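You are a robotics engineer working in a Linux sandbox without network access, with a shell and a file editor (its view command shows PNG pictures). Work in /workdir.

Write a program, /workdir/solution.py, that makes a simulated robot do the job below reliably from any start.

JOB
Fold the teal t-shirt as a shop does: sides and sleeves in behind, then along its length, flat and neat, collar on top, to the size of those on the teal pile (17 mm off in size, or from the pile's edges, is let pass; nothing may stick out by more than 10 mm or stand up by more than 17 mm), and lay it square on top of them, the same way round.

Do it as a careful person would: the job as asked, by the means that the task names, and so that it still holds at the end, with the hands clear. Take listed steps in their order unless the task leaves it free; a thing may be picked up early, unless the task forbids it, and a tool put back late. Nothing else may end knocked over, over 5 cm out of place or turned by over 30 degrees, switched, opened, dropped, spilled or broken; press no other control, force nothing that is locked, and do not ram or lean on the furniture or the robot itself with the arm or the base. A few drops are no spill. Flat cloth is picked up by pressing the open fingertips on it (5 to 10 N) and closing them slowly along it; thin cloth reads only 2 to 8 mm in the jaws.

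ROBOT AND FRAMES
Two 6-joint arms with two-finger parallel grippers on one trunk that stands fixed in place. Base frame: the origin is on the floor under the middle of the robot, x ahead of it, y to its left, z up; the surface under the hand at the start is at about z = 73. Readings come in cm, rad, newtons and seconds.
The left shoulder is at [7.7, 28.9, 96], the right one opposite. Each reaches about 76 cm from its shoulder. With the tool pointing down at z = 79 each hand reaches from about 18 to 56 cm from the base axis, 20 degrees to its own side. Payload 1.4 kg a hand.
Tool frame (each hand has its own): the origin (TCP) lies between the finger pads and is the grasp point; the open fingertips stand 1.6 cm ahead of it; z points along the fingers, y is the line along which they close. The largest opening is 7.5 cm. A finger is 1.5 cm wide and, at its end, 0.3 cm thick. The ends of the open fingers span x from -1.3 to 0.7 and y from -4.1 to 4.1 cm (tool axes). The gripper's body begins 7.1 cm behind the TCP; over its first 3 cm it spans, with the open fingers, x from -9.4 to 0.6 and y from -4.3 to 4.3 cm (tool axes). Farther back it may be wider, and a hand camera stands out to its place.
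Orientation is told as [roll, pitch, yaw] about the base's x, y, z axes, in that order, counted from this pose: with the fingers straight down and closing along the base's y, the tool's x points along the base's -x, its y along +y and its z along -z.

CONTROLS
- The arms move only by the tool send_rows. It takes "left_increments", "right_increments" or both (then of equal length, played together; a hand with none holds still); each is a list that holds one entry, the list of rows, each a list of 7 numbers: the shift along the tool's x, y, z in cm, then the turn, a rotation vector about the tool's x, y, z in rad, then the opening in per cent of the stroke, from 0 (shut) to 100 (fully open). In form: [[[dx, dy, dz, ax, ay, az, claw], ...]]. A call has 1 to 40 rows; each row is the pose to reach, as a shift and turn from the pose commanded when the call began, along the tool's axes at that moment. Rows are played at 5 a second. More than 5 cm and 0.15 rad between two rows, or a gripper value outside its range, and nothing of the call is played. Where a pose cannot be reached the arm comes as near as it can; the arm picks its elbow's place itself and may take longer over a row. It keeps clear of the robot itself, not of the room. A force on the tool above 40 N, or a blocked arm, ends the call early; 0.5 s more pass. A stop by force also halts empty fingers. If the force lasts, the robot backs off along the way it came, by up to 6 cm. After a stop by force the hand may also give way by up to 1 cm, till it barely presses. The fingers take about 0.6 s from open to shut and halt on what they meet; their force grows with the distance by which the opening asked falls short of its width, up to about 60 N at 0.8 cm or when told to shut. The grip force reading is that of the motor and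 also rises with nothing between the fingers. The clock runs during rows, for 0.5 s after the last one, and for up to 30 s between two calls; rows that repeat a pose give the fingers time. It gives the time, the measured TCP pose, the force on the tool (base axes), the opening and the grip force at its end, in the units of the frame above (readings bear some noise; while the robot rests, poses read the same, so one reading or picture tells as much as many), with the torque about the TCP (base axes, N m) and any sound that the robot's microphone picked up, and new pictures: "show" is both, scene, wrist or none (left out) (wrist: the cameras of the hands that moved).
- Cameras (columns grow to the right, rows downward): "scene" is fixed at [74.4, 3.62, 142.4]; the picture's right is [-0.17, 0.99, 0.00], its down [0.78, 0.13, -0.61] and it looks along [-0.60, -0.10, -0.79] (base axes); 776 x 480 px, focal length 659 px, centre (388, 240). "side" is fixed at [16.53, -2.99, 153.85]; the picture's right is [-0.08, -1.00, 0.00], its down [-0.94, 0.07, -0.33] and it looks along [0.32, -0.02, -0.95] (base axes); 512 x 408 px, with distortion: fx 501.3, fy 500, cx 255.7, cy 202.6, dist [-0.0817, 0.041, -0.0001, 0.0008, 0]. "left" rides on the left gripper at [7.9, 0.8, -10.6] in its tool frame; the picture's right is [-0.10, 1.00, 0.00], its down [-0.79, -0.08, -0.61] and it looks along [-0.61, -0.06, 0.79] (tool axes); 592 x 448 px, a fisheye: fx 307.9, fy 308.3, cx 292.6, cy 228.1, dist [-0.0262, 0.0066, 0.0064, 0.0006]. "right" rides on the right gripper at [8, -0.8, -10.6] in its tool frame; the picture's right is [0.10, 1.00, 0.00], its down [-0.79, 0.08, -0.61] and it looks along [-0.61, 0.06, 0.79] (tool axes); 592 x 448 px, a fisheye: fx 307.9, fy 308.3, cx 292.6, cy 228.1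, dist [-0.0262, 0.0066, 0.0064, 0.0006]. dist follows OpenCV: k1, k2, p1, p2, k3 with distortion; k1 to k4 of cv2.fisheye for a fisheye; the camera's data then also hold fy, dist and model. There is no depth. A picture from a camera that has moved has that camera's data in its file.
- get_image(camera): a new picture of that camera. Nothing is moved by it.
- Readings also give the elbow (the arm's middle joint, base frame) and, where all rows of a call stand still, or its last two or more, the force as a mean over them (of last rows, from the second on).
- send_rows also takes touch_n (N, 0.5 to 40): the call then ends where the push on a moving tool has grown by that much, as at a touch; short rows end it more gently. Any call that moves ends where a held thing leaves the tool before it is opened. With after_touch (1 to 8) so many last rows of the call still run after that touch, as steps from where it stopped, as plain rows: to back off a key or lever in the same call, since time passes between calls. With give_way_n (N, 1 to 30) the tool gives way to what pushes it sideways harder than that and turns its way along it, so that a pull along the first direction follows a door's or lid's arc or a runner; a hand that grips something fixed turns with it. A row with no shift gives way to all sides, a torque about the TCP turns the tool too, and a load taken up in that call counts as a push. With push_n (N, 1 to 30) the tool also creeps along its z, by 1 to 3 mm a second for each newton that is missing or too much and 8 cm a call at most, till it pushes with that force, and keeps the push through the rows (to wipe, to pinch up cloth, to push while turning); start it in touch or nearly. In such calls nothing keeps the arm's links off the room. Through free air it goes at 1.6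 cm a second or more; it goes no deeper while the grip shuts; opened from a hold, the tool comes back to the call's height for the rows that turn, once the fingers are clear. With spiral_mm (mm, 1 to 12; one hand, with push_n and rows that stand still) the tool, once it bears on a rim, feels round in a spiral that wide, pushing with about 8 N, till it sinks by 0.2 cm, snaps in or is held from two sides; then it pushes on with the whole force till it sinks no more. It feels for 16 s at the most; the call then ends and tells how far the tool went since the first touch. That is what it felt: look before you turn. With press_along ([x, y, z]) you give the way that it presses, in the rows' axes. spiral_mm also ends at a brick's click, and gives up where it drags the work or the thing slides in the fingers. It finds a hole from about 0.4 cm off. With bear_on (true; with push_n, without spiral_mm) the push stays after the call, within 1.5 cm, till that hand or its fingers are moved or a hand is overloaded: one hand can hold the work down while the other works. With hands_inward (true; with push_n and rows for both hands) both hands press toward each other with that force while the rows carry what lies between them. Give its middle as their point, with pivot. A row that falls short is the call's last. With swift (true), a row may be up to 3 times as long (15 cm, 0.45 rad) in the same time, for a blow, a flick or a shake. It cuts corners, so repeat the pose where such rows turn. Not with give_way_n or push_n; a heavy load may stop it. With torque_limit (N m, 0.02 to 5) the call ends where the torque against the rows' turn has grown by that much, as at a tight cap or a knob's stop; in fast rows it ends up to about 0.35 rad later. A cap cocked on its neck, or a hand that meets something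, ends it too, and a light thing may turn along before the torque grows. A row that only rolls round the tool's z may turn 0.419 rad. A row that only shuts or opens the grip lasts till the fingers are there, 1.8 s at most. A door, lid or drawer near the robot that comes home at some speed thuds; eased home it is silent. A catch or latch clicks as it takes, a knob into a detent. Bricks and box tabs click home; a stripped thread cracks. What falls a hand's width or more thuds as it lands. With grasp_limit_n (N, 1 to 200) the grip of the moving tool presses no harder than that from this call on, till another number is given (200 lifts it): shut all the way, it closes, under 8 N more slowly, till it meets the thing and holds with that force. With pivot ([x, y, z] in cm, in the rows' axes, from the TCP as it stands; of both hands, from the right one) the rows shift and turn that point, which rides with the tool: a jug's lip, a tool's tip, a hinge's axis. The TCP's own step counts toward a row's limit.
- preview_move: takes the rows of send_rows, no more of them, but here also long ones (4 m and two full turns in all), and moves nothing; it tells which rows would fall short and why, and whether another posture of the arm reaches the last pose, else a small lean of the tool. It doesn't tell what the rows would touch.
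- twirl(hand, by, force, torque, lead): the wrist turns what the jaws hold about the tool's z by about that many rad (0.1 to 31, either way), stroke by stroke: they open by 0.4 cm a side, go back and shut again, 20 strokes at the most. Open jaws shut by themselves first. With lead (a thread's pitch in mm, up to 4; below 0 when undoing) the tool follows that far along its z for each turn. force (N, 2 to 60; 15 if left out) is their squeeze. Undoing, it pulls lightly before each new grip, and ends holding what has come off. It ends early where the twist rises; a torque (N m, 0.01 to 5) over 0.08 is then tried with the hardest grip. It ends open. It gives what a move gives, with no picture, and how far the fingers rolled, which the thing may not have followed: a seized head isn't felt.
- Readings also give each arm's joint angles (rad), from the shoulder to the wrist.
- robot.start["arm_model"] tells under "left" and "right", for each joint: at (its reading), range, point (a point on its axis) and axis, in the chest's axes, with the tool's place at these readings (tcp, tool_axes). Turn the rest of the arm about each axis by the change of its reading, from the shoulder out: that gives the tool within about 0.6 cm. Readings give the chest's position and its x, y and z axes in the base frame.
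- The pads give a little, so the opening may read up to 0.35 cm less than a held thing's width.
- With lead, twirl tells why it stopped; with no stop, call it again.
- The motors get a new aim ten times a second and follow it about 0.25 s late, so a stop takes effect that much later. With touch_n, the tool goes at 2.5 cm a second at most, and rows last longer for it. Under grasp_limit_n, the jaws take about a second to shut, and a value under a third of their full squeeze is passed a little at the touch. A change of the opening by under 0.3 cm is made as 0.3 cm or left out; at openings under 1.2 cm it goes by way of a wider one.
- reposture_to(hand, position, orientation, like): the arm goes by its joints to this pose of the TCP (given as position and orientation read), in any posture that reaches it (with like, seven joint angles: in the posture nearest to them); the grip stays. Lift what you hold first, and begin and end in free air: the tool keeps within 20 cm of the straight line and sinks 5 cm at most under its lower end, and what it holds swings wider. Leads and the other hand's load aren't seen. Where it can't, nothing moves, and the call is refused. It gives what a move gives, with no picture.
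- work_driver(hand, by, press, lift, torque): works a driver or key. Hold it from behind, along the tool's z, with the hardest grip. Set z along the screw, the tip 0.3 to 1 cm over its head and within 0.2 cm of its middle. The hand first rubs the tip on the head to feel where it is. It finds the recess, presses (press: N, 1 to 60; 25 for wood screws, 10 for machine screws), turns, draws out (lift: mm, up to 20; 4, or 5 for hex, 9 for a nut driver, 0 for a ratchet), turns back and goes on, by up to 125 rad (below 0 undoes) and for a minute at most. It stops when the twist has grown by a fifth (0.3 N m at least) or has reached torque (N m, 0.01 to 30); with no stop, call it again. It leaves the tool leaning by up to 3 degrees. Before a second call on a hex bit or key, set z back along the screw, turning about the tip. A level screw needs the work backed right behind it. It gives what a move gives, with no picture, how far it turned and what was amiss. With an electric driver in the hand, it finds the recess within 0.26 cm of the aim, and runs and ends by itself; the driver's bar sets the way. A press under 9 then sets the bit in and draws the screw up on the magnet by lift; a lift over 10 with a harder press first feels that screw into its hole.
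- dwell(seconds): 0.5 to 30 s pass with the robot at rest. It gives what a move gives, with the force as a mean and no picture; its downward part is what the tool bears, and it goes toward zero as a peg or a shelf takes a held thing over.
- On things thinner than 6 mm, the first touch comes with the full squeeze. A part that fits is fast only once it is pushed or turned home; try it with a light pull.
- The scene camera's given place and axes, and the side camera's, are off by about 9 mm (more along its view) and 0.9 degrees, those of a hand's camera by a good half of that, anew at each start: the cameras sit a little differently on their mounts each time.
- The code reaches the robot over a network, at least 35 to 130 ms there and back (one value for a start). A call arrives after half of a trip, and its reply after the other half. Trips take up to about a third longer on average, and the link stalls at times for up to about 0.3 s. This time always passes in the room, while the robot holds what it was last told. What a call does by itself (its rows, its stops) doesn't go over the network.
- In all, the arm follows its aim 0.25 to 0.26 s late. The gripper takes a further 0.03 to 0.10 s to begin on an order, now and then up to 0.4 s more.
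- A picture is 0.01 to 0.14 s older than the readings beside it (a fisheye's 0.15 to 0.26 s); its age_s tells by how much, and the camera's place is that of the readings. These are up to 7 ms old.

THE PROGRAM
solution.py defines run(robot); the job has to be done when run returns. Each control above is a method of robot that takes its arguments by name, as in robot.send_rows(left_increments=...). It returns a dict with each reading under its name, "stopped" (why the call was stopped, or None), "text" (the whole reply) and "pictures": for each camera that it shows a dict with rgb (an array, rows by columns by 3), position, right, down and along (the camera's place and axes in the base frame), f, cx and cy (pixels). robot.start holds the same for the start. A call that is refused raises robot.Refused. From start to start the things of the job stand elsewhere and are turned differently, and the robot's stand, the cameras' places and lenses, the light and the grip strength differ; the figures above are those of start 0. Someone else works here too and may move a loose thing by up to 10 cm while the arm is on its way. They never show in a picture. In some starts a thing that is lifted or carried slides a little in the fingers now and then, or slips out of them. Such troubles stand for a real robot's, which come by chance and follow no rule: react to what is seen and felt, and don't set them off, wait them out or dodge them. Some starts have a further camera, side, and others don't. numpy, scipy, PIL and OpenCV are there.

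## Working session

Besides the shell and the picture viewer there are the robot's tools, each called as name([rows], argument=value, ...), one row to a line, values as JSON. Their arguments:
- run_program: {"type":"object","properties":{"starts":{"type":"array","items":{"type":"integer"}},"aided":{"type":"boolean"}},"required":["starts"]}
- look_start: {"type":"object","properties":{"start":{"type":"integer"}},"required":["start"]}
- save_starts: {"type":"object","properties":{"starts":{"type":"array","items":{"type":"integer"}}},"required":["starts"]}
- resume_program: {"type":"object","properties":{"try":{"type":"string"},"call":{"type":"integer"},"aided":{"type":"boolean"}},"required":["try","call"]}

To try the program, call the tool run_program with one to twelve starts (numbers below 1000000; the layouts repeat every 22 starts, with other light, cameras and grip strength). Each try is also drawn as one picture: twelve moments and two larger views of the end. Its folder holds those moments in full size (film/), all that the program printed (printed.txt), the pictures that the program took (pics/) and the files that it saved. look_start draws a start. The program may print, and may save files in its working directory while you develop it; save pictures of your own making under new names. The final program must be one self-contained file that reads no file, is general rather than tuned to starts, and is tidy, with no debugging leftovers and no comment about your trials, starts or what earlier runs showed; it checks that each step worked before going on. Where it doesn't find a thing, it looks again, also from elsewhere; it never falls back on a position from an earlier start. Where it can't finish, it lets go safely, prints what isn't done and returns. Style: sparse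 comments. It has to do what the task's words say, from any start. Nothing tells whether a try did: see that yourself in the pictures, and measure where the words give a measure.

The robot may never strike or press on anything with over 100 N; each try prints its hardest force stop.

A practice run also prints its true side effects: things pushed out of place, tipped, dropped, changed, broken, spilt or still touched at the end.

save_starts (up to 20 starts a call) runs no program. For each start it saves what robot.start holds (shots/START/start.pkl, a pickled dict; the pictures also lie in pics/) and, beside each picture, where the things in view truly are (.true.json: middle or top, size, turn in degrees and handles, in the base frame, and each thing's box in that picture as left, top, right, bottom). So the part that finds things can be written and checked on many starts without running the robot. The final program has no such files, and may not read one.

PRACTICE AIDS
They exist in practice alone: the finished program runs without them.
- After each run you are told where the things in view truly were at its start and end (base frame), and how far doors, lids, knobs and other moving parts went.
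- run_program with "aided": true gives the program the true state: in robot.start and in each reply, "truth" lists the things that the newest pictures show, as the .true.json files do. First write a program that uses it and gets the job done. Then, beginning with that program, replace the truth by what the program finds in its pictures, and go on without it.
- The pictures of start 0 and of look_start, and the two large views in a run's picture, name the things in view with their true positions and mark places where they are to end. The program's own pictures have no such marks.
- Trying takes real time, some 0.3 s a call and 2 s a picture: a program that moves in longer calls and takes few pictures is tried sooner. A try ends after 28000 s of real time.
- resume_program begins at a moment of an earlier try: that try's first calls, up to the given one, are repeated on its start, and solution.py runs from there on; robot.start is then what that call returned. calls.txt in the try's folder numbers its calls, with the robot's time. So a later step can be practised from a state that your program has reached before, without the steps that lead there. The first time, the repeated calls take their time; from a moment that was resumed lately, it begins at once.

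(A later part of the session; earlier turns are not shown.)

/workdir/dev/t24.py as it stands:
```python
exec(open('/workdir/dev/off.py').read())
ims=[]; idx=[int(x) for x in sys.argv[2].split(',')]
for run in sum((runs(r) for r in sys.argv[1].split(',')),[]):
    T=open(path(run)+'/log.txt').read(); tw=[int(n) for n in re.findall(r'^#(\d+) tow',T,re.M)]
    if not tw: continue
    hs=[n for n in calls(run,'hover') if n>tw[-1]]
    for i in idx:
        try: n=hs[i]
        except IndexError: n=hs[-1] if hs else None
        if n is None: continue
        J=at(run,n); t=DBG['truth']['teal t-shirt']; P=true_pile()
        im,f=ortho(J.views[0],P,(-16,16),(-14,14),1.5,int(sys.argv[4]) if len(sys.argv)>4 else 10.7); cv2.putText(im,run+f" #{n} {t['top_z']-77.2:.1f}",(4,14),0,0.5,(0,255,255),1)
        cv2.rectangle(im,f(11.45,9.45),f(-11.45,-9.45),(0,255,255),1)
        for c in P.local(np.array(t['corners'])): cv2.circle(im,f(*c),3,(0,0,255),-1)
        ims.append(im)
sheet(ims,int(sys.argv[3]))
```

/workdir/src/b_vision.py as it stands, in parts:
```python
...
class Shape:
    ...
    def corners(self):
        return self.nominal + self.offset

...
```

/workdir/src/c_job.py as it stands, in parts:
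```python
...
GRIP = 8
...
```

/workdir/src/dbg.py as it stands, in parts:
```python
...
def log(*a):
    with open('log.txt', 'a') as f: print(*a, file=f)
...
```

```bash
cd /workdir; cat > dev/sum.sh <<'E'
#!/bin/bash
for d in $(ls -d /workdir/runs/$1_* | sort -t t -k3 -n); do echo "== $(basename $d) $(grep '^{' $d/log.txt | tr -d "'" | cut -c1-110)"; grep -e '^GRIP' -e '^PLACED' -e '^TUG' -e '^STATE' -e SETBACK -e Error -e '^NOTE' $d/log.txt | cut -c1-260 | sed -e 's/corners.*neck/neck/'; done
E
chmod +x dev/sum.sh; dev/sum.sh 034; python3 dev/t24.py 034 0 6 11
```

```text
== 034_start0 {angle: 90, bite: 3.5, high: 6, roll: 30, rise: 0.5, lead: 0.7, iron: 3.0, chunks: [11, 20, 30]}
GRIP [ 11.02 -27.01] -31.2 [-0.91  0.78  0.   -0.05]
PLACED tow [-0.51 -0.5 ] -3.3
STATE tow c [-1.6, -1.4, 1.1] neck [10.1, -2.1, 0.1] hem [[6.7, 1.2, 0.8], [6.7, -5.0, 0.9]] top 3.2 pile [0.2, -0.3] 0.5
TUG R want [0.48 0.43 0.46] plan [ 0.06 -0.13] 1.2 move [ 0.2  -0.28]
== 034_start25 {angle: 45, bite: 4, high: 6, roll: 14, rise: 0.5, lead: 0.7, iron: 1.0, chunks: [11, 20, 30]}
GRIP [ 10.86 -27.2 ] -32.4 [-0.51  0.09  0.   -0.02]
PLACED tow [-0.87  0.24] -0.5
STATE tow c [-1.6, -0.4, 1.2] neck [9.9, -0.3, 0.1] hem [[7.5, 1.4, 0.9], [6.7, -3.1, 0.8]] top 3.1 pile [0.4, 0.1] 0.2
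TUG r want [ 0.87 -0.24  0.06] plan [ 0.56 -0.21] 3.3 move [ 0.91 -0.28]
PLACED r [-0.46  0.14] 3.0
STATE r c [-1.1, -0.5, 1.2] neck [10.1, -0.1, 0.1] hem [[7.7, 1.6, 0.9], [7.1, -2.8, 0.8]] top 3.6 pile [0.4, 0.1] 0.2
TUG L want [ 0.45 -0.08 -0.41] plan [0.11 0.23] -2.1 move [0.36 0.5 ]
== 034_start48 {angle: 45, bite: 5, high: 4.5, roll: 14, rise: 0.5, lead: 0.7, iron: 3.0, chunks: [11, 20, 30]}
GRIP [  9.39 -27.05] -34.2 [-1.25  0.17  0.   -0.04]
PLACED tow [-0.89 -1.14] -4.7
STATE tow c [-1.5, -1.7, 1.0] neck [9.8, -1.8, 0.1] hem [[7.2, -0.8, 0.8], [6.9, -6.4, 0.9]] top 3.1 pile [-0.1, -0.0] -0.4
TUG l want [0.8  1.07 0.65] plan [0.13 0.93] -1.8 move [0.31 0.97]
PLACED l [-0.56 -0.45] -3.1
STATE l c [-1.5, -1.3, 1.0] neck [9.7, -1.4, 0.1] hem [[7.2, -0.7, 0.9], [6.9, -6.3, 0.9]] top 3.0 pile [-0.1, -0.0] -0.4
TUG R want [0.54 0.39 0.44] plan [ 0.07 -0.15] 1.4 move [ 0.23 -0.32]
== 034_start77 {angle: 45, bite: 5, high: 6, roll: 30, rise: 0.5, lead: 0.7, iron: 1.0, chunks: [11, 20, 30]}
SETBACK Setback('the folded shirt is not beside the pile')
SETBACK Setback('stopped in row 40 (left hand): the force on the tool passed its limit at 40 N (the readings are from after the stop); the commanded pose is now the measured one')
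SETBACK Setback('stopped in row 7 (left hand): the force on the tool passed its limit at 40 N (the readings are from after the stop); the commanded pose is now the measured one')
GRIP [  9.58 -27.58] -15.8 [0.1  1.71 0.   0.02]
PLACED tow [-1.66  0.01] -0.3
STATE tow c [-2.3, -1.9, 1.1] neck [7.8, -3.0, 1.6] hem [[7.3, -0.7, 0.6], [7.7, -5.3, 0.9]] top 3.2 pile [-0.6, -0.7] -0.7
TUG r want [ 1.66 -0.01  0.05] plan [ 0.96 -0.35] 5.5 move [ 1.54 -0.47]
STATE wrecked c [-2.0, -1.9, 1.2] neck [7.8, -3.1, 1.6] hem [[7.3, -0.7, 0.6], [7.7, -5.3, 0.9]] top 4.1 pile [-0.6, -0.6] -0.7
== 034_start100 {angle: 90, bite: 3.5, high: 4.5, roll: 30, rise: 0.5, lead: 0.7, iron: 3.0, chunks: [11, 20, 30]}
GRIP [ 11.03 -28.15] -29.7 [0. 0. 0. 0.]
PLACED tow [ 0.41 -0.06] 4.1
STATE tow c [-1.9, -0.5, 1.3] neck [9.9, -0.5, 0.1] hem [[6.4, 1.3, 1.2], [5.8, -2.3, 1.2]] top 3.4 pile [-0.1, 0.6] 6.1
TUG R want [-0.4   0.21 -0.57] plan [-0.43  0.2 ] -3.9 move [-0.89  0.69]
PLACED R [ 0.06 -0.12] -0.2
STATE R c [-2.3, -0.5, 1.2] neck [9.3, -1.2, 0.1] hem [[6.3, 1.0, 1.4], [5.7, -2.6, 1.3]] top 3.5 pile [-0.1, 0.6] 6.1
TUG L want [-0.06  0.11  0.03] plan [-0.09  0.08] -0.0 move [-0.08  0.09]
== 034_start129 {angle: 0, bite: 4, high: 6, roll: 30, rise: 0.5, lead: 0.7, iron: 1.0, chunks: [11, 20, 30]}
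GRIP [ 10.41 -27.2 ] -30.7 [-0.54 -0.03  0.   -0.13]
PLACED tow [-1.01  0.49] 4.4
STATE tow c [-1.3, -0.2, 1.2] neck [9.2, 2.4, 0.1] hem [[7.7, 1.9, 0.9], [7.4, -0.3, 1.3]] top 4.0 pile [0.2, 0.4] 0.3
TUG l want [ 0.98 -0.44 -0.61] plan [0.73 0.27] -4.3 move [1.18 0.36]
SETBACK Setback('the cloth is not in the fingers')
PLACED setback [-0.59  0.13] 4.3
STATE setback c [-1.2, -0.4, 1.2] neck [9.2, 2.4, 0.2] hem [[7.9, 1.8, 1.0], [7.4, -0.4, 1.4]] top 3.3 pile [0.2, 0.4] 0.3
TUG l want [ 0.58 -0.05 -0.59] plan [0.59 0.21] -3.4 move [0.94 0.29]
PLACED l [ 0.04 -0.09] 1.8
STATE l c [-1.0, -0.6, 1.2] neck [9.3, 2.2, 0.1] hem [[8.0, 1.6, 1.0], [7.5, -0.5, 1.4]] top 3.3 pile [0.3, 0.4] 0.3
== 034_start149 {angle: 45, bite: 4, high: 4.5, roll: 14, rise: 0.5, lead: 0.7, iron: 3.0, chunks: [11, 20, 30]}
GRIP [ 10.86 -27.22] -30.5 [-1.18 -0.23  0.   -0.04]
PLACED tow [-0.21 -0.91] -3.0
STATE tow c [-1.2, -1.5, 1.2] neck [11.0, -1.3, 0.1] hem [[6.6, -0.6, 1.0], [6.1, -4.7, 0.9]] top 3.1 pile [0.5, -0.1] -0.1
TUG l want [0.17 0.83 0.42] plan [-0.15  0.76] -0.1 move [-0.15  0.76]
PLACED l [-0.09  0.21] 0.8
STATE l c [-1.3, -1.2, 1.2] neck [10.8, -0.4, 0.1] hem [[6.6, -0.4, 0.9], [6.1, -4.6, 1.0]] top 3.3 pile [0.5, -0.1] -0.1
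TUG R want [ 0.09 -0.19 -0.11] plan [-0.03 -0.07] 0.2 move [-0.01 -0.1 ]
== 034_start175 {angle: 45, bite: 4, high: 6, roll: 30, rise: 0.5, lead: 0.7, iron: 1.0, chunks: [11, 20, 30]}
GRIP [ 10.49 -27.06] -30.4 [-1.35 -0.16  0.   -0.03]
PLACED tow [-0.78 -1.48] -5.5
STATE tow c [-1.7, -2.0, 1.0] neck [10.3, -2.3, 0.5] hem [[6.1, -1.3, 0.9], [6.1, -7.6, 0.9]] top 3.0 pile [-0.0, -0.2] -0.6
TUG l want [0.64 1.38 0.77] plan [-0.05  1.23] -1.1 move [0.06 1.25]
PLACED l [-0.21 -0.76] -3.4
STATE l c [-1.6, -1.9, 1.0] neck [10.4, -1.8, 0.3] hem [[6.1, -1.2, 0.8], [6.1, -7.6, 0.9]] top 3.1 pile [-0.0, -0.2] -0.6
TUG L want [0.17 0.67 0.48] plan [-0.24  0.24] -0.1 move [-0.23  0.25]
== 034_start184 {angle: 45, bite: 5, high: 4.5, roll: 30, rise: 0.5, lead: 0.7, iron: 3.0, chunks: [11, 20, 30]}
GRIP [ 10.38 -27.84] -34.2 [-1.06  0.16  0.   -0.09]
PLACED tow [-1.47 -0.11] -5.2
STATE tow c [-2.5, -1.2, 1.2] neck [9.0, -1.7, 1.4] hem [[6.1, -1.2, 1.5], [4.1, -4.8, 0.8]] top 3.4 pile [-0.1, 0.3] 0.1
TUG r want [1.46 0.09 0.72] plan [ 1.13 -0.41] 6.5 move [ 1.81 -0.56]
PLACED r [-0.38 -0.57] 0.6
STATE r c [-1.8, -1.5, 1.3] neck [9.6, -1.4, 1.6] hem [[6.4, -0.5, 1.0], [4.9, -4.9, 0.8]] top 3.3 pile [-0.1, 0.3] 0.1
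TUG L want [ 0.39  0.59 -0.08] plan [0.13 0.32] -2.8 move [0.46 0.66]
PLACED L [-0.65 -0.61] -2.0
STATE L c [-1.8, -1.5, 1.3] neck [9.7, -1.5, 1.5] hem [[6.4, -0.5, 1.0], [4.9, -5.0, 0.8]] top 3.5 pile [0.0, 0.3] 0.1
== 034_start207 {angle: 45, bite: 3.2, high: 6, roll: 30, rise: 0.5, lead: 0.7, iron: 1.0, chunks: [11, 20, 30]}
GRIP [ 11.05 -27.14] -27.7 [-0.2   0.81  0.   -0.05]
PLACED tow [-0.81 -0.56] -3.4
STATE tow c [-2.6, 0.1, 1.2] neck [9.1, -1.3, 0.1] hem [[6.0, 1.6, 0.9], [5.8, -3.6, 1.4]] top 3.7 pile [0.1, 0.8] -0.3
TUG r want [0.78 0.5  0.47] plan [ 0.55 -0.2 ] 3.2 move [ 0.88 -0.27]
PLACED r [-0.49 -0.36] -1.1
STATE r c [-2.4, 0.2, 1.2] neck [9.3, -1.2, 0.1] hem [[6.0, 1.7, 1.0], [6.0, -3.6, 1.2]] top 3.8 pile [0.1, 0.9] -0.3
TUG L want [0.48 0.33 0.16] plan [0.06 0.12] -1.1 move [0.19 0.27]
== 034_start235 {angle: 45, bite: 3.2, high: 4.5, roll: 30, rise: 0.5, lead: 0.7, iron: 3.0, chunks: [11, 20, 30]}
GRIP [  9.32 -27.08] -32.6 [-0.98  0.56  0.   -0.08]
PLACED tow [-2.18 -1.46] -7.6
STATE tow c [-3.0, -0.8, 1.2] neck [8.6, -2.3, 0.1] hem [[5.0, -0.8, 1.3], [5.1, -4.8, 1.6]] top 3.5 pile [-0.4, 0.7] -0.6
TUG r want [1.98 1.51 1.05] plan [ 1.28 -0.47] 7.4 move [ 2.06 -0.63]
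PLACED r [-1.26 -1.74] -3.3
STATE r c [-2.7, -1.0, 1.2] neck [8.7, -2.1, 0.1] hem [[5.1, -0.7, 1.3], [5.4, -4.9, 1.4]] top 3.5 pile [-0.4, 0.7] -0.6
TUG l want [1.16 1.71 0.47] plan [0.4  1.55] -3.9 move [0.81 1.63]
PLACED l [-0.74 -0.66] -3.6
STATE l c [-2.5, -0.5, 1.1] neck [9.1, -1.2, 0.1] hem [[5.2, -0.7, 1.3], [5.4, -4.8, 1.5]] top 3.5 pile [-0.4, 0.7] -0.6
== 034_start247 {angle: 45, bite: 4, high: 4.5, roll: 30, rise: 0.5, lead: 0.7, iron: 1.0, chunks: [11, 20, 30]}
GRIP [ 10.5  -27.03] -28.6 [-0.92 -0.19  0.   -0.02]
PLACED tow [-0.9  -0.54] -3.1
STATE tow c [-2.0, -0.9, 1.2] neck [10.1, -1.0, 0.1] hem [[5.7, -0.2, 0.9], [5.6, -4.0, 0.9]] top 3.3 pile [-0.0, 0.2] 0.4
TUG r want [0.88 0.5  0.43] plan [ 0.58 -0.21] 3.4 move [ 0.94 -0.29]
PLACED r [-0.32 -1.07] -2.2
STATE r c [-1.8, -1.1, 1.1] neck [10.0, -1.0, 0.1] hem [[5.8, -0.2, 0.9], [5.8, -3.8, 0.9]] top 3.5 pile [-0.0, 0.2] 0.4
TUG l want [0.28 1.02 0.31] plan [-0.04  0.95] -0.9 move [0.05 0.97]
PLACED l [-0.29 -0.15] -0.5
STATE l c [-1.8, -0.9, 1.1] neck [9.9, -0.4, 0.1] hem [[5.8, -0.2, 0.9], [5.8, -3.8, 0.9]] top 3.4 pile [-0.0, 0.2] 0.4
```

View /workdir/dev/m.png

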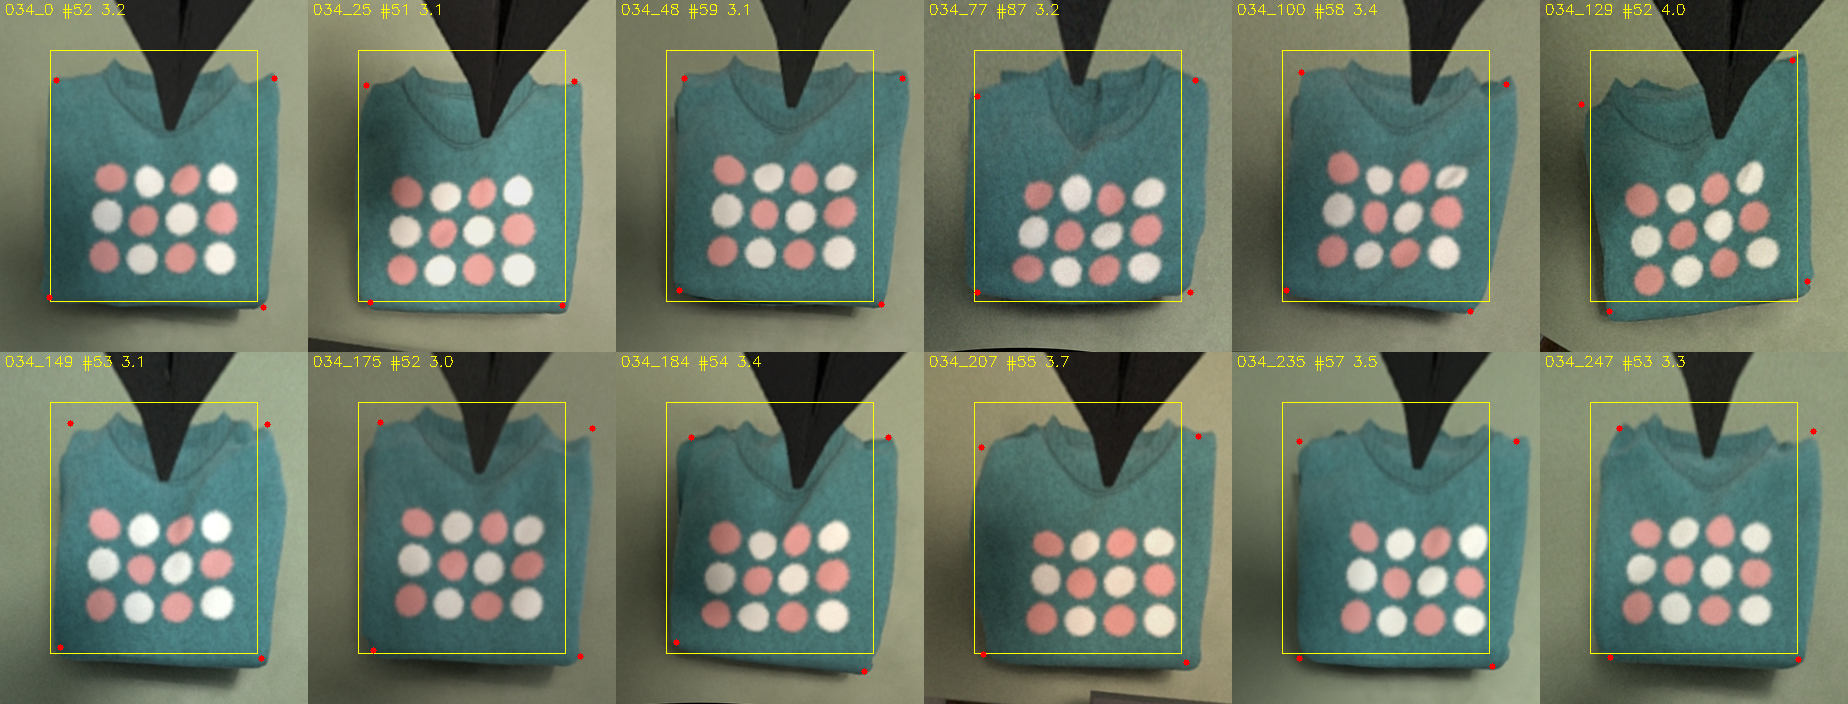

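```bash
cd /workdir; for s in 0 25 48 77 100 129 149 175 184 207 235 247; do echo -n "$s "; grep -m1 '^REL' runs/034_start$s/log.txt; done; grep -n -A70 '^#32' runs/034_start77/log.txt | cut -c1-190 | grep -v -e du -e dv | head -120
```

```text
0 REL centre [-1.8, -1.1, 1.1] corners [[-11.1, 9.5, 1.4], [-11.9, -9.9, 0.1], [8.9, -11.0, 1.9], [8.7, 8.8, 1.2]] neck [9.9, -1.9, 0.1] hem [[6.6, 1.4, 0.8], [6.5, -4.8, 0.9]] top 3.2
25 REL centre [-2.0, -0.4, 1.2] corners [[8.2, 8.6, 0.0], [-11.5, 8.3, 1.6], [-11.8, -9.1, 1.3], [8.6, -10.2, 2.2]] neck [9.5, -0.4, 0.1] hem [[7.2, 1.3, 0.9], [6.3, -3.2, 0.8]] top 3.1
48 REL centre [-1.4, -1.7, 1.0] corners [[8.8, 7.8, 1.2], [-10.4, 8.2, 1.7], [-11.7, -10.2, 0.2], [8.8, -12.0, 1.8]] neck [9.9, -1.8, 0.1] hem [[7.3, -0.7, 0.8], [7.1, -6.3, 0.9]] top 3.1
77 REL centre [-1.7, -1.2, 1.1] corners [[7.2, 9.1, 1.2], [-10.6, 9.2, 1.8], [-10.6, -10.2, -0.2], [8.7, -10.7, -0.4]] neck [8.4, -2.3, 1.6] hem [[7.9, 0.1, 0.6], [8.3, -4.5, 0.9]] top 3.2
100 REL centre [-1.9, -1.0, 1.3] corners [[9.4, 7.7, 1.0], [-10.4, 9.1, 1.3], [-12.3, -7.7, 1.6], [8.3, -11.0, 1.2]] neck [9.9, -2.1, 0.1] hem [[6.6, 0.0, 1.2], [5.6, -3.5, 1.2]] top 3.4
129 REL centre [-1.5, -0.6, 1.2] corners [[6.5, 10.2, 0.4], [-12.3, 7.6, 1.9], [-9.6, -10.3, 1.1], [10.5, -9.0, 2.3]] neck [9.0, 1.9, 0.1] hem [[7.5, 1.4, 0.9], [7.1, -0.8, 1.3]] top 4.0
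149 REL centre [-1.7, -1.4, 1.2] corners [[-10.9, 8.5, 1.0], [-11.9, -9.8, 2.1], [9.4, -10.3, 1.0], [9.5, 7.6, 0.1]] neck [10.5, -1.2, 0.1] hem [[6.1, -0.5, 1.0], [5.6, -4.6, 0.9]] top 3.1
175 REL centre [-1.7, -1.8, 1.0] corners [[-11.1, 8.0, 0.9], [-11.7, -10.8, 1.2], [9.0, -11.8, 0.7], [9.6, 7.4, 0.8]] neck [10.4, -1.9, 0.5] hem [[6.2, -1.0, 0.9], [6.2, -7.3, 0.9]] top 3.0
184 REL centre [-2.4, -1.5, 1.2] corners [[8.3, 7.1, 0.5], [-10.4, 8.5, 2.4], [-13.0, -8.6, 1.3], [8.2, -10.7, 0.6]] neck [9.1, -2.0, 1.4] hem [[6.2, -1.5, 1.5], [4.1, -5.1, 0.8]] top 3.4
207 REL centre [-2.7, -0.7, 1.2] corners [[7.3, 8.8, 0.5], [-11.5, 8.6, 0.5], [-12.2, -9.9, 2.0], [8.3, -11.0, 2.0]] neck [9.1, -2.0, 0.1] hem [[5.9, 0.9, 0.9], [5.7, -4.3, 1.4]] top 3.7
235 REL centre [-2.6, -1.5, 1.2] corners [[7.8, 7.9, 0.9], [-11.8, 7.8, 1.1], [-12.6, -9.7, 0.2], [7.8, -11.9, 1.7]] neck [9.0, -3.0, 0.1] hem [[5.4, -1.5, 1.3], [5.6, -5.4, 1.6]] top 3.5
247 REL centre [-2.0, -1.1, 1.2] corners [[-11.7, 7.6, 1.4], [-12.0, -9.5, 2.7], [8.7, -10.8, 1.4], [9.1, 6.7, 0.2]] neck [10.1, -1.3, 0.1] hem [[5.7, -0.5, 0.9], [5.6, -4.2, 0.9]] top 3.3
170:#32 go_home t=113.6 real=963  
171-    l [34.73 22.03 98.8 ] err [-0.27  0.03 -0.2 ] [-0.1  1.  -0.2] F [-7.0, 0.9, -5.9] w 0.0 g 40.2
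172-    r [ 35.01 -21.85  98.89] err [ 0.01  0.15 -0.11] [0.4 0.2 0.1] F [-6.6, -1.0, -4.0] w 0.0 g 39.7
173-    T [[32.5, -3.5, 74.5], [33.1, 0.9, 74.3], [41.7, -1.3, 74.0], [40.3, -4.2, 73.5]] [30.1, -0.6, 73.2] top 77.3
174-  FIT find_shirt packet [74.01 -4.3  73.  ] -183.4 cpu 0.03
175-      view [ 0.01 -0.01  0.  ] [-0.2  0.9  0.4] agree 0.96
176-      view [-0.01  0.01 -0.  ] [-0.8  0.4 -0.3] agree 0.88
179-      neck err [ 0.59 -1.06] corners [[41.5, 1.7], [41.1, -2.7], [32.4, -1.1], [33.7, 1.9]]
180-      misfit 0.0
181-#33 hover t=116.4 real=967  
182-    l [46.01 45.42 96.92] err [-0.17  0.28 -0.03] [0.3 0.2 0.3] F [-12.0, -5.3, -6.7] w 0.0 g 39.9
183-    T [[32.5, -3.5, 74.5], [33.1, 0.9, 74.3], [41.7, -1.3, 74.0], [40.3, -4.2, 73.5]] [30.1, -0.6, 73.2] top 77.3
184-#34 hover t=118.0 real=970  
185-    l [50.83 37.8  89.91] err [-0.09 -0.33 -0.22] [-0.4  0.1 -0.3] F [-11.7, -1.8, -3.3] w 0.0 g 40.2
186-    T [[32.5, -3.5, 74.5], [33.1, 0.9, 74.3], [41.7, -1.3, 74.0], [40.3, -4.2, 73.5]] [30.1, -0.6, 73.2] top 77.3
187-#35 hover t=119.8 real=973  
188-    l [50.02 51.79 81.89] err [-0.28  0.37 -0.29] [0.1 0.5 0.4] F [-10.0, -5.3, 0.2] w 0.0 g 39.6
189-    T [[32.5, -3.5, 74.5], [33.1, 0.9, 74.3], [41.7, -1.3, 74.0], [40.3, -4.2, 73.5]] [30.1, -0.6, 73.2] top 77.3
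190-  FIT survey print [53.48 47.33 77.2 ] 15.8 cpu 0.23
191-      view [-0.05 -0.01  0.21] [-0.1 -0.5  0.1] agree 1.0
192-      view [-0.03  0.2  -0.07] [-0.2 -0.5 -0.1] agree 1.0
193-      view [ 0.07 -0.19  0.06] [ 0.4 -0.4  0.4] agree 1.0
194-      pile true in fit [-0.5  -0.73] -0.8
195-#36 survey t=121.3 real=975  
196-    l [52.75 52.86 92.21] err [2.62 1.26 0.32] [ 4.2 -8.7  0. ] F [-3.3, -1.9, -5.1] w 0.0 g 40.5
197-#37 slide t=128.2 real=983  
198-    l [40.96 -2.84 77.29] err [-0.61  0.54 -0.37] [ 1.1  1.2 -0.1] F [0.1, -1.0, 2.3] w 7.14 g 0.2
199-    r [ 29.72 -36.2   95.06] err [-0.28 -0.2   0.06] [-0.6 -0.1 -0.1] F [6.2, -0.8, 2.8] w 0.0 g 40.3
200-#38 slide t=137.0 real=1121  
201-    l [62.95 12.37 74.26] err [-0.5  -1.2   0.16] [-1.6  1.  -1.8] F [-13.1, 2.3, 6.9] w 7.42 g 0.1
202-#39 slide t=139.7 real=1163  
203-    l [70.03 23.16 75.39] err [ 0.65 -1.73  1.28] [-2.  -4.3 -2. ] F [-0.7, -2.4, 7.3] w 7.42 g 0.1
204-#40 slide t=140.9 real=1178  
205-    l [68.7  24.71 78.94] err [-0.68 -0.19 -1.18] [-0.8 -1.9 -0.9] F [-23.4, 2.6, -6.0] w 7.42 g 0.1
206-#41 hover t=142.9 real=1182  
207-    l [57.18 26.22 91.66] err [-0.28  0.04 -0.01] [0.1 1.3 0.2] F [15.7, -1.6, 3.0] w 0.0 g 36.9
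208-    T [[77.1, 21.8, 74.3], [75.7, 17.8, 73.9], [67.7, 22.0, 73.6], [69.6, 24.5, 73.5]] [79.1, 18.7, 73.2] top 77.2
209-#42 hover t=144.7 real=1186  
210-    l [61.94 31.72 80.56] err [0.26 0.14 0.09] [ 0.2 -0.1  0.1] F [-7.5, -1.0, 0.7] w 0.0 g 37.0
211-    T [[77.1, 21.8, 74.3], [75.7, 17.8, 73.9], [67.7, 22.0, 73.6], [69.6, 24.5, 73.5]] [79.1, 18.7, 73.2] top 77.2
212-SETBACK Setback('the folded shirt is not beside the pile')
213-#43 recover t=146.8 real=1188  
214-    l [61.8  31.64 84.44] err [ 0.12  0.06 -0.03] [ 0.  -0.5 -0. ] F [-5.7, -0.5, -4.1] w 2.53 g 0.1
215-    r [ 30.12 -36.14  98.98] err [ 0.12 -0.14 -0.02] [-0.3 -0.4 -0. ] F [-5.6, 0.8, -4.8] w 2.5 g 0.0
216-#44 go_home t=149.6 real=1193  
217-    l [34.9  22.08 99.27] err [-0.1   0.08  0.27] [-0.4 -0.2 -0.3] F [7.3, -0.1, 3.9] w 0.0 g 39.9
218-    r [ 34.84 -21.78  98.88] err [-0.16  0.22 -0.12] [0.3 0.6 0.4] F [-6.9, -2.8, -4.4] w 0.0 g 40.5
219-    T [[77.1, 21.8, 74.3], [75.7, 17.8, 73.9], [67.7, 22.0, 73.6], [69.6, 24.5, 73.5]] [79.1, 18.7, 73.2] top 77.2
220-  FIT find_shirt packet [78.36 56.51 73.  ] -105.1 cpu 0.03
221-      view [ 0.05  0.11 -0.04] [0.6 0.1 0.3] agree 0.86
222-      view [-0.05 -0.11 -0.02] [ 0.8 -0.1  0.1] agree 0.92
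225-      neck err [-12.07  -4.05] corners [[33.8, 7.8], [38.1, 7.5], [36.1, -1.3], [33.2, -0.1]]
226-      misfit 8.25
227-#45 hover t=152.3 real=1198  
228-    l [44.46 45.11 96.75] err [-0.24  0.27 -0.21] [0.1 0.5 0.4] F [-10.5, -4.8, -4.9] w 0.0 g 39.9
229-    T [[77.1, 21.8, 74.3], [75.7, 17.8, 73.9], [67.7, 22.0, 73.6], [69.6, 24.5, 73.5]] [79.1, 18.7, 73.2] top 77.2
230-#46 hover t=153.9 real=1201  
231-    l [50.22 37.7  90.15] err [ 0.02 -0.38 -0.03] [-0.3  0.2 -0.5] F [-13.2, -2.0, -3.4] w 0.0 g 40.1
232-    T [[77.1, 21.8, 74.3], [75.7, 17.8, 73.9], [67.7, 22.0, 73.6], [69.6, 24.5, 73.5]] [79.1, 18.7, 73.2] top 77.2
233-#47 hover t=155.7 real=1204  
234-    l [48.94 51.7  82.23] err [-0.04  0.45  0.04] [0.1 0.1 0.2] F [-7.5, -3.4, -1.1] w 0.0 g 40.4
235-    T [[77.1, 21.8, 74.3], [75.7, 17.8, 73.9], [67.7, 22.0, 73.6], [69.6, 24.5, 73.5]] [79.1, 18.7, 73.2] top 77.2
236-  FIT survey print [53.47 47.26 77.2 ] 15.6 cpu 0.18
237-      view [-0.09 -0.02  0.2 ] [-0.3 -0.3 -0.1] agree 1.0
238-      view [ 0.05  0.15 -0.03] [-0.2 -1.1 -0.4] agree 1.0
239-      view [ 0.04 -0.13  0.11] [ 0.1 -0.4  0.2] agree 1.0
240-      pile true in fit [-0.47 -0.66] -0.6
```

View /workdir/runs/034_start77/film.png

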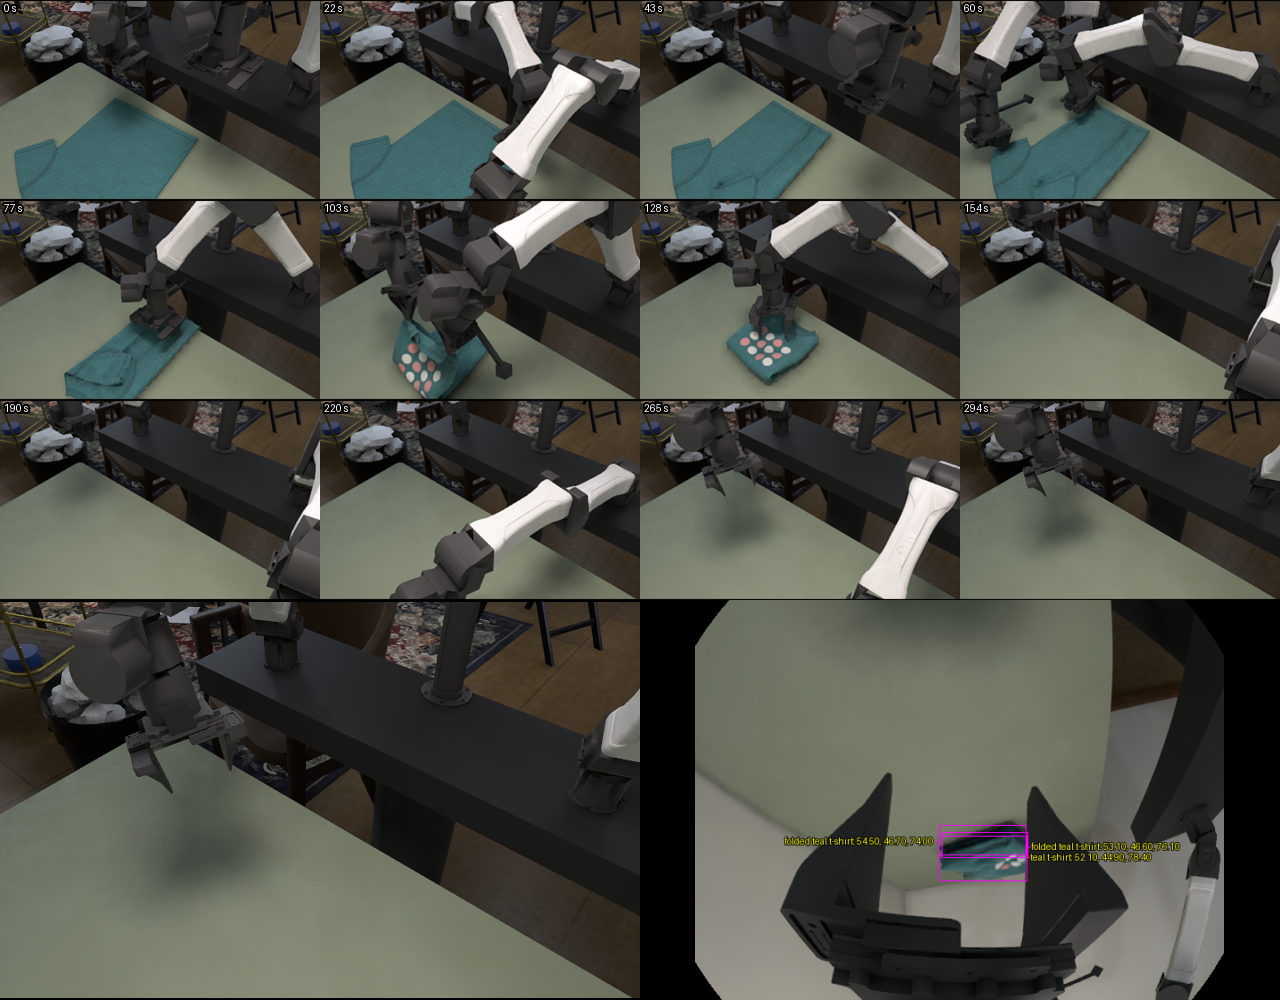

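```bash
cd /workdir; python3 dev/pp.py 4 470 034_77 41/l,42/l,44/l,44/r; cp dev/m.png dev/m1.png;  python3 dev/pp.py 4 470 034_100 tow:0/r,tow:1/r,tow:2/r,scoop/l 130,120,470,380; python3 -c "
import cv2,numpy as np
cv2.imwrite('dev/m.png',np.vstack([cv2.imread('dev/m1.png'),cv2.imread('dev/m.png')]))"; grep -A3 -e '^#.* slide' runs/034_start77/log.txt | grep -v -e '^--' -e ' r \[' -e ' T ' | cut -c1-170 | tail -50; grep -A3 -e '^#.* slide' runs/034_start100/log.txt | grep -v -e '^--' -e ' r \[' -e ' T ' | cut -c1-170
```

```text
#21 slide t=77.4 real=605  
    l [29.08 -0.25 73.73] err [ 1.18 -0.1   0.43] [-0.6 -2.3  0. ] F [7.5, -3.4, 3.7] w 7.42 g 0.2
#22 slide t=78.7 real=624  
    l [28.35 -0.05 79.51] err [0.45 0.09 0.21] [ 0.3 -1.4  0.1] F [0.0, 0.8, -3.8] w 7.42 g 0.0
#23 go_home t=81.2 real=635  
    l [34.96 22.22 98.96] err [-0.04  0.22 -0.04] [0.4 0.2 0.5] F [-6.5, 1.2, -3.6] w 0.0 g 38.6
#37 slide t=128.2 real=983  
    l [40.96 -2.84 77.29] err [-0.61  0.54 -0.37] [ 1.1  1.2 -0.1] F [0.1, -1.0, 2.3] w 7.14 g 0.2
#38 slide t=137.0 real=1121  
    l [62.95 12.37 74.26] err [-0.5  -1.2   0.16] [-1.6  1.  -1.8] F [-13.1, 2.3, 6.9] w 7.42 g 0.1
#39 slide t=139.7 real=1163  
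    l [70.03 23.16 75.39] err [ 0.65 -1.73  1.28] [-2.  -4.3 -2. ] F [-0.7, -2.4, 7.3] w 7.42 g 0.1
#40 slide t=140.9 real=1178  
    l [68.7  24.71 78.94] err [-0.68 -0.19 -1.18] [-0.8 -1.9 -0.9] F [-23.4, 2.6, -6.0] w 7.42 g 0.1
#41 hover t=142.9 real=1182  
    l [57.18 26.22 91.66] err [-0.28  0.04 -0.01] [0.1 1.3 0.2] F [15.7, -1.6, 3.0] w 0.0 g 36.9
#49 slide t=161.5 real=1212  
    l [68.84 24.41 76.51] err [-1.13 -0.1  -1.34] [ -1.5 -17.9   1.7] F [-12.3, 1.0, 0.7] w 7.42 g 0.1
#50 slide t=170.1 real=1323  
    l [42.17 -8.48 73.98] err [1.09 1.33 0.15] [ 2.6 -2.  -0.2] F [9.8, -7.5, 4.0] w 7.42 g 0.9
#51 slide t=179.4 real=1453 stopped in row 40 (left hand): the force on the tool passed its limit at 40 N (the readings are from after the stop); the commanded pose is no
    l [68.71 24.2  74.48] err [-0.56 -0.56  0.36] [ 0.2 -0.9 -1.2] F [-0.2, -1.0, 1.2] w 7.42 g 0.1
SETBACK Setback('stopped in row 40 (left hand): the force on the tool passed its limit at 40 N (the readings are from after the stop); the commanded pose is now the measu
#52 recover t=182.3 real=1488  
#58 slide t=198.2 real=1526  
    l [76.81 30.66 79.5 ] err [ 0.73 -0.01  1.8 ] [ -1.3 -40.1  -1.2] F [-40.1, 0.4, 4.6] w 7.42 g 0.0
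#59 slide t=207.3 real=1600  
    l [42.92 -7.93 73.55] err [ 1.12  0.55 -0.23] [ 1.3 -0.8  1.1] F [-10.9, 11.9, 1.2] w 7.42 g 0.1
#60 slide t=216.0 real=1649  
    l [65.22 14.76 76.58] err [-0.54 -2.88  2.5 ] [-4.   0.2 -1.4] F [-6.2, -2.3, 6.1] w 7.46 g 0.8
#61 slide t=217.9 real=1667 stopped in row 7 (left hand): the force on the tool passed its limit at 40 N (the readings are from after the stop); the commanded pose is now
    l [63.79 17.4  73.1 ] err [-5.4  -7.39 -1.02] [-6.7  8.3 -3.4] F [9.8, -2.2, -0.2] w 7.46 g 0.1
SETBACK Setback('stopped in row 7 (left hand): the force on the tool passed its limit at 40 N (the readings are from after the stop); the commanded pose is now the measur
#62 recover t=220.3 real=1687  
#68 slide t=233.4 real=1713  
    l [64.34 25.22 79.35] err [ 0.18 -0.2   1.34] [ 0.2 -1.4  0.1] F [0.9, -0.5, 2.3] w 7.42 g 0.0
#69 slide t=237.4 real=1742  
    l [69.05 24.46 74.68] err [-0.44 -0.26  0.49] [-0.5  0.7  0.1] F [-13.2, -1.1, 6.9] w 7.42 g 0.6
#70 slide t=238.5 real=1752  
    l [70.47 24.64 82.14] err [ 0.98 -0.09  1.95] [-0.5 -3.3 -0.2] F [1.4, -1.1, -3.0] w 7.42 g 0.1
#71 hover t=240.5 real=1756  
    l [57.72 26.21 93.48] err [0.28 0.06 1.81] [ 0.2 -3.5  0.6] F [9.5, -0.9, 2.3] w 0.0 g 40.2
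#73 slide t=244.6 real=1765  
    l [72.35 26.04 78.75] err [-0.05  0.17  0.61] [ 0.2 -6.5  0. ] F [-15.5, 0.4, 0.6] w 7.42 g 0.0
#74 slide t=249.2 real=1803  
    l [69.07 25.7  73.81] err [-0.42  0.98 -0.37] [1.2 1.1 1.4] F [-3.9, -0.7, 2.7] w 7.42 g 0.1
#75 slide t=250.5 real=1813  
    l [70.14 25.6  81.62] err [0.65 0.87 1.43] [ 0.8 -2.5  1.3] F [-2.9, -0.3, -3.7] w 7.42 g 0.1
#76 hover t=252.5 real=1817  
    l [57.57 26.17 93.28] err [0.13 0.02 1.61] [ 0.1 -3.2  0.7] F [3.4, -0.1, -2.3] w 0.0 g 37.1
#21 slide t=75.0 real=580  
    l [35.54  1.04 76.95] err [-0.66  0.52 -0.37] [ 1.5  0.9 -0.4] F [0.1, -0.4, 3.0] w 7.38 g 0.0
#22 slide t=79.0 real=626  
    l [28.65 -1.5  73.57] err [0.75 0.1  0.27] [-0.  -1.4  0.2] F [7.3, -3.5, 4.5] w 7.38 g 0.0
#23 slide t=80.2 real=644  
    l [28.6  -1.95 79.58] err [ 0.7  -0.35  0.28] [-0.5 -1.7  0.1] F [1.1, 0.1, -3.7] w 7.38 g 0.0
#24 go_home t=83.1 real=658  
    l [34.7  22.2  99.06] err [-0.3   0.2   0.06] [0.4 0.1 0.1] F [-5.5, 0.7, -3.7] w 0.0 g 35.3
#38 slide t=126.8 real=962  
    l [41.05 -2.19 77.12] err [-0.6  -0.05 -0.53] [ 0.8  1.1 -0.5] F [1.4, -0.3, 2.0] w 7.44 g 0.0
#39 slide t=135.8 real=1103  
    l [62.13 11.77 74.32] err [-0.6  -1.91  0.2 ] [-2.8  0.9 -1.8] F [-5.6, 0.4, 5.9] w 7.44 g 0.0
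#40 slide t=138.7 real=1162  
    l [68.12 24.09 74.31] err [-0.09 -1.62  0.21] [-2.4 -3.1 -2.5] F [-0.8, -2.7, 6.8] w 7.44 g 0.1
#41 slide t=140.1 real=1181  
    l [68.45 25.34 80.46] err [ 0.24 -0.37  0.36] [-1.  -4.9 -1.9] F [8.7, -2.5, -1.7] w 7.44 g 0.0
#42 hover t=142.2 real=1186  
    l [56.35 26.26 92.38] err [0.14 0.1  0.71] [ 0.6 -1.3  0.1] F [10.0, -2.2, 1.9] w 0.0 g 38.6
#44 slide t=146.3 real=1193  
    l [65.12 25.66 76.95] err [-0.83 -0.05 -1.15] [ 0.7  2.1 -0.2] F [9.8, -0.1, -0.1] w 7.44 g 0.1
#45 slide t=150.4 real=1256  
    l [68.23 25.08 74.6 ] err [-0.09 -0.54  0.41] [ 0.3  0.1 -0.5] F [-15.8, -0.5, 8.1] w 7.44 g 0.1
#46 slide t=151.6 real=1275  
    l [68.18 25.79 79.26] err [-0.14  0.17 -0.93] [ 0.3  0.1 -0.3] F [-0.8, 0.4, -3.2] w 7.44 g 0.1
#47 hover t=153.7 real=1282  
    l [55.96 25.91 91.56] err [-0.25 -0.24 -0.11] [-0.2  0.3 -0. ] F [9.7, 0.0, 0.3] w 0.0 g 38.3
```

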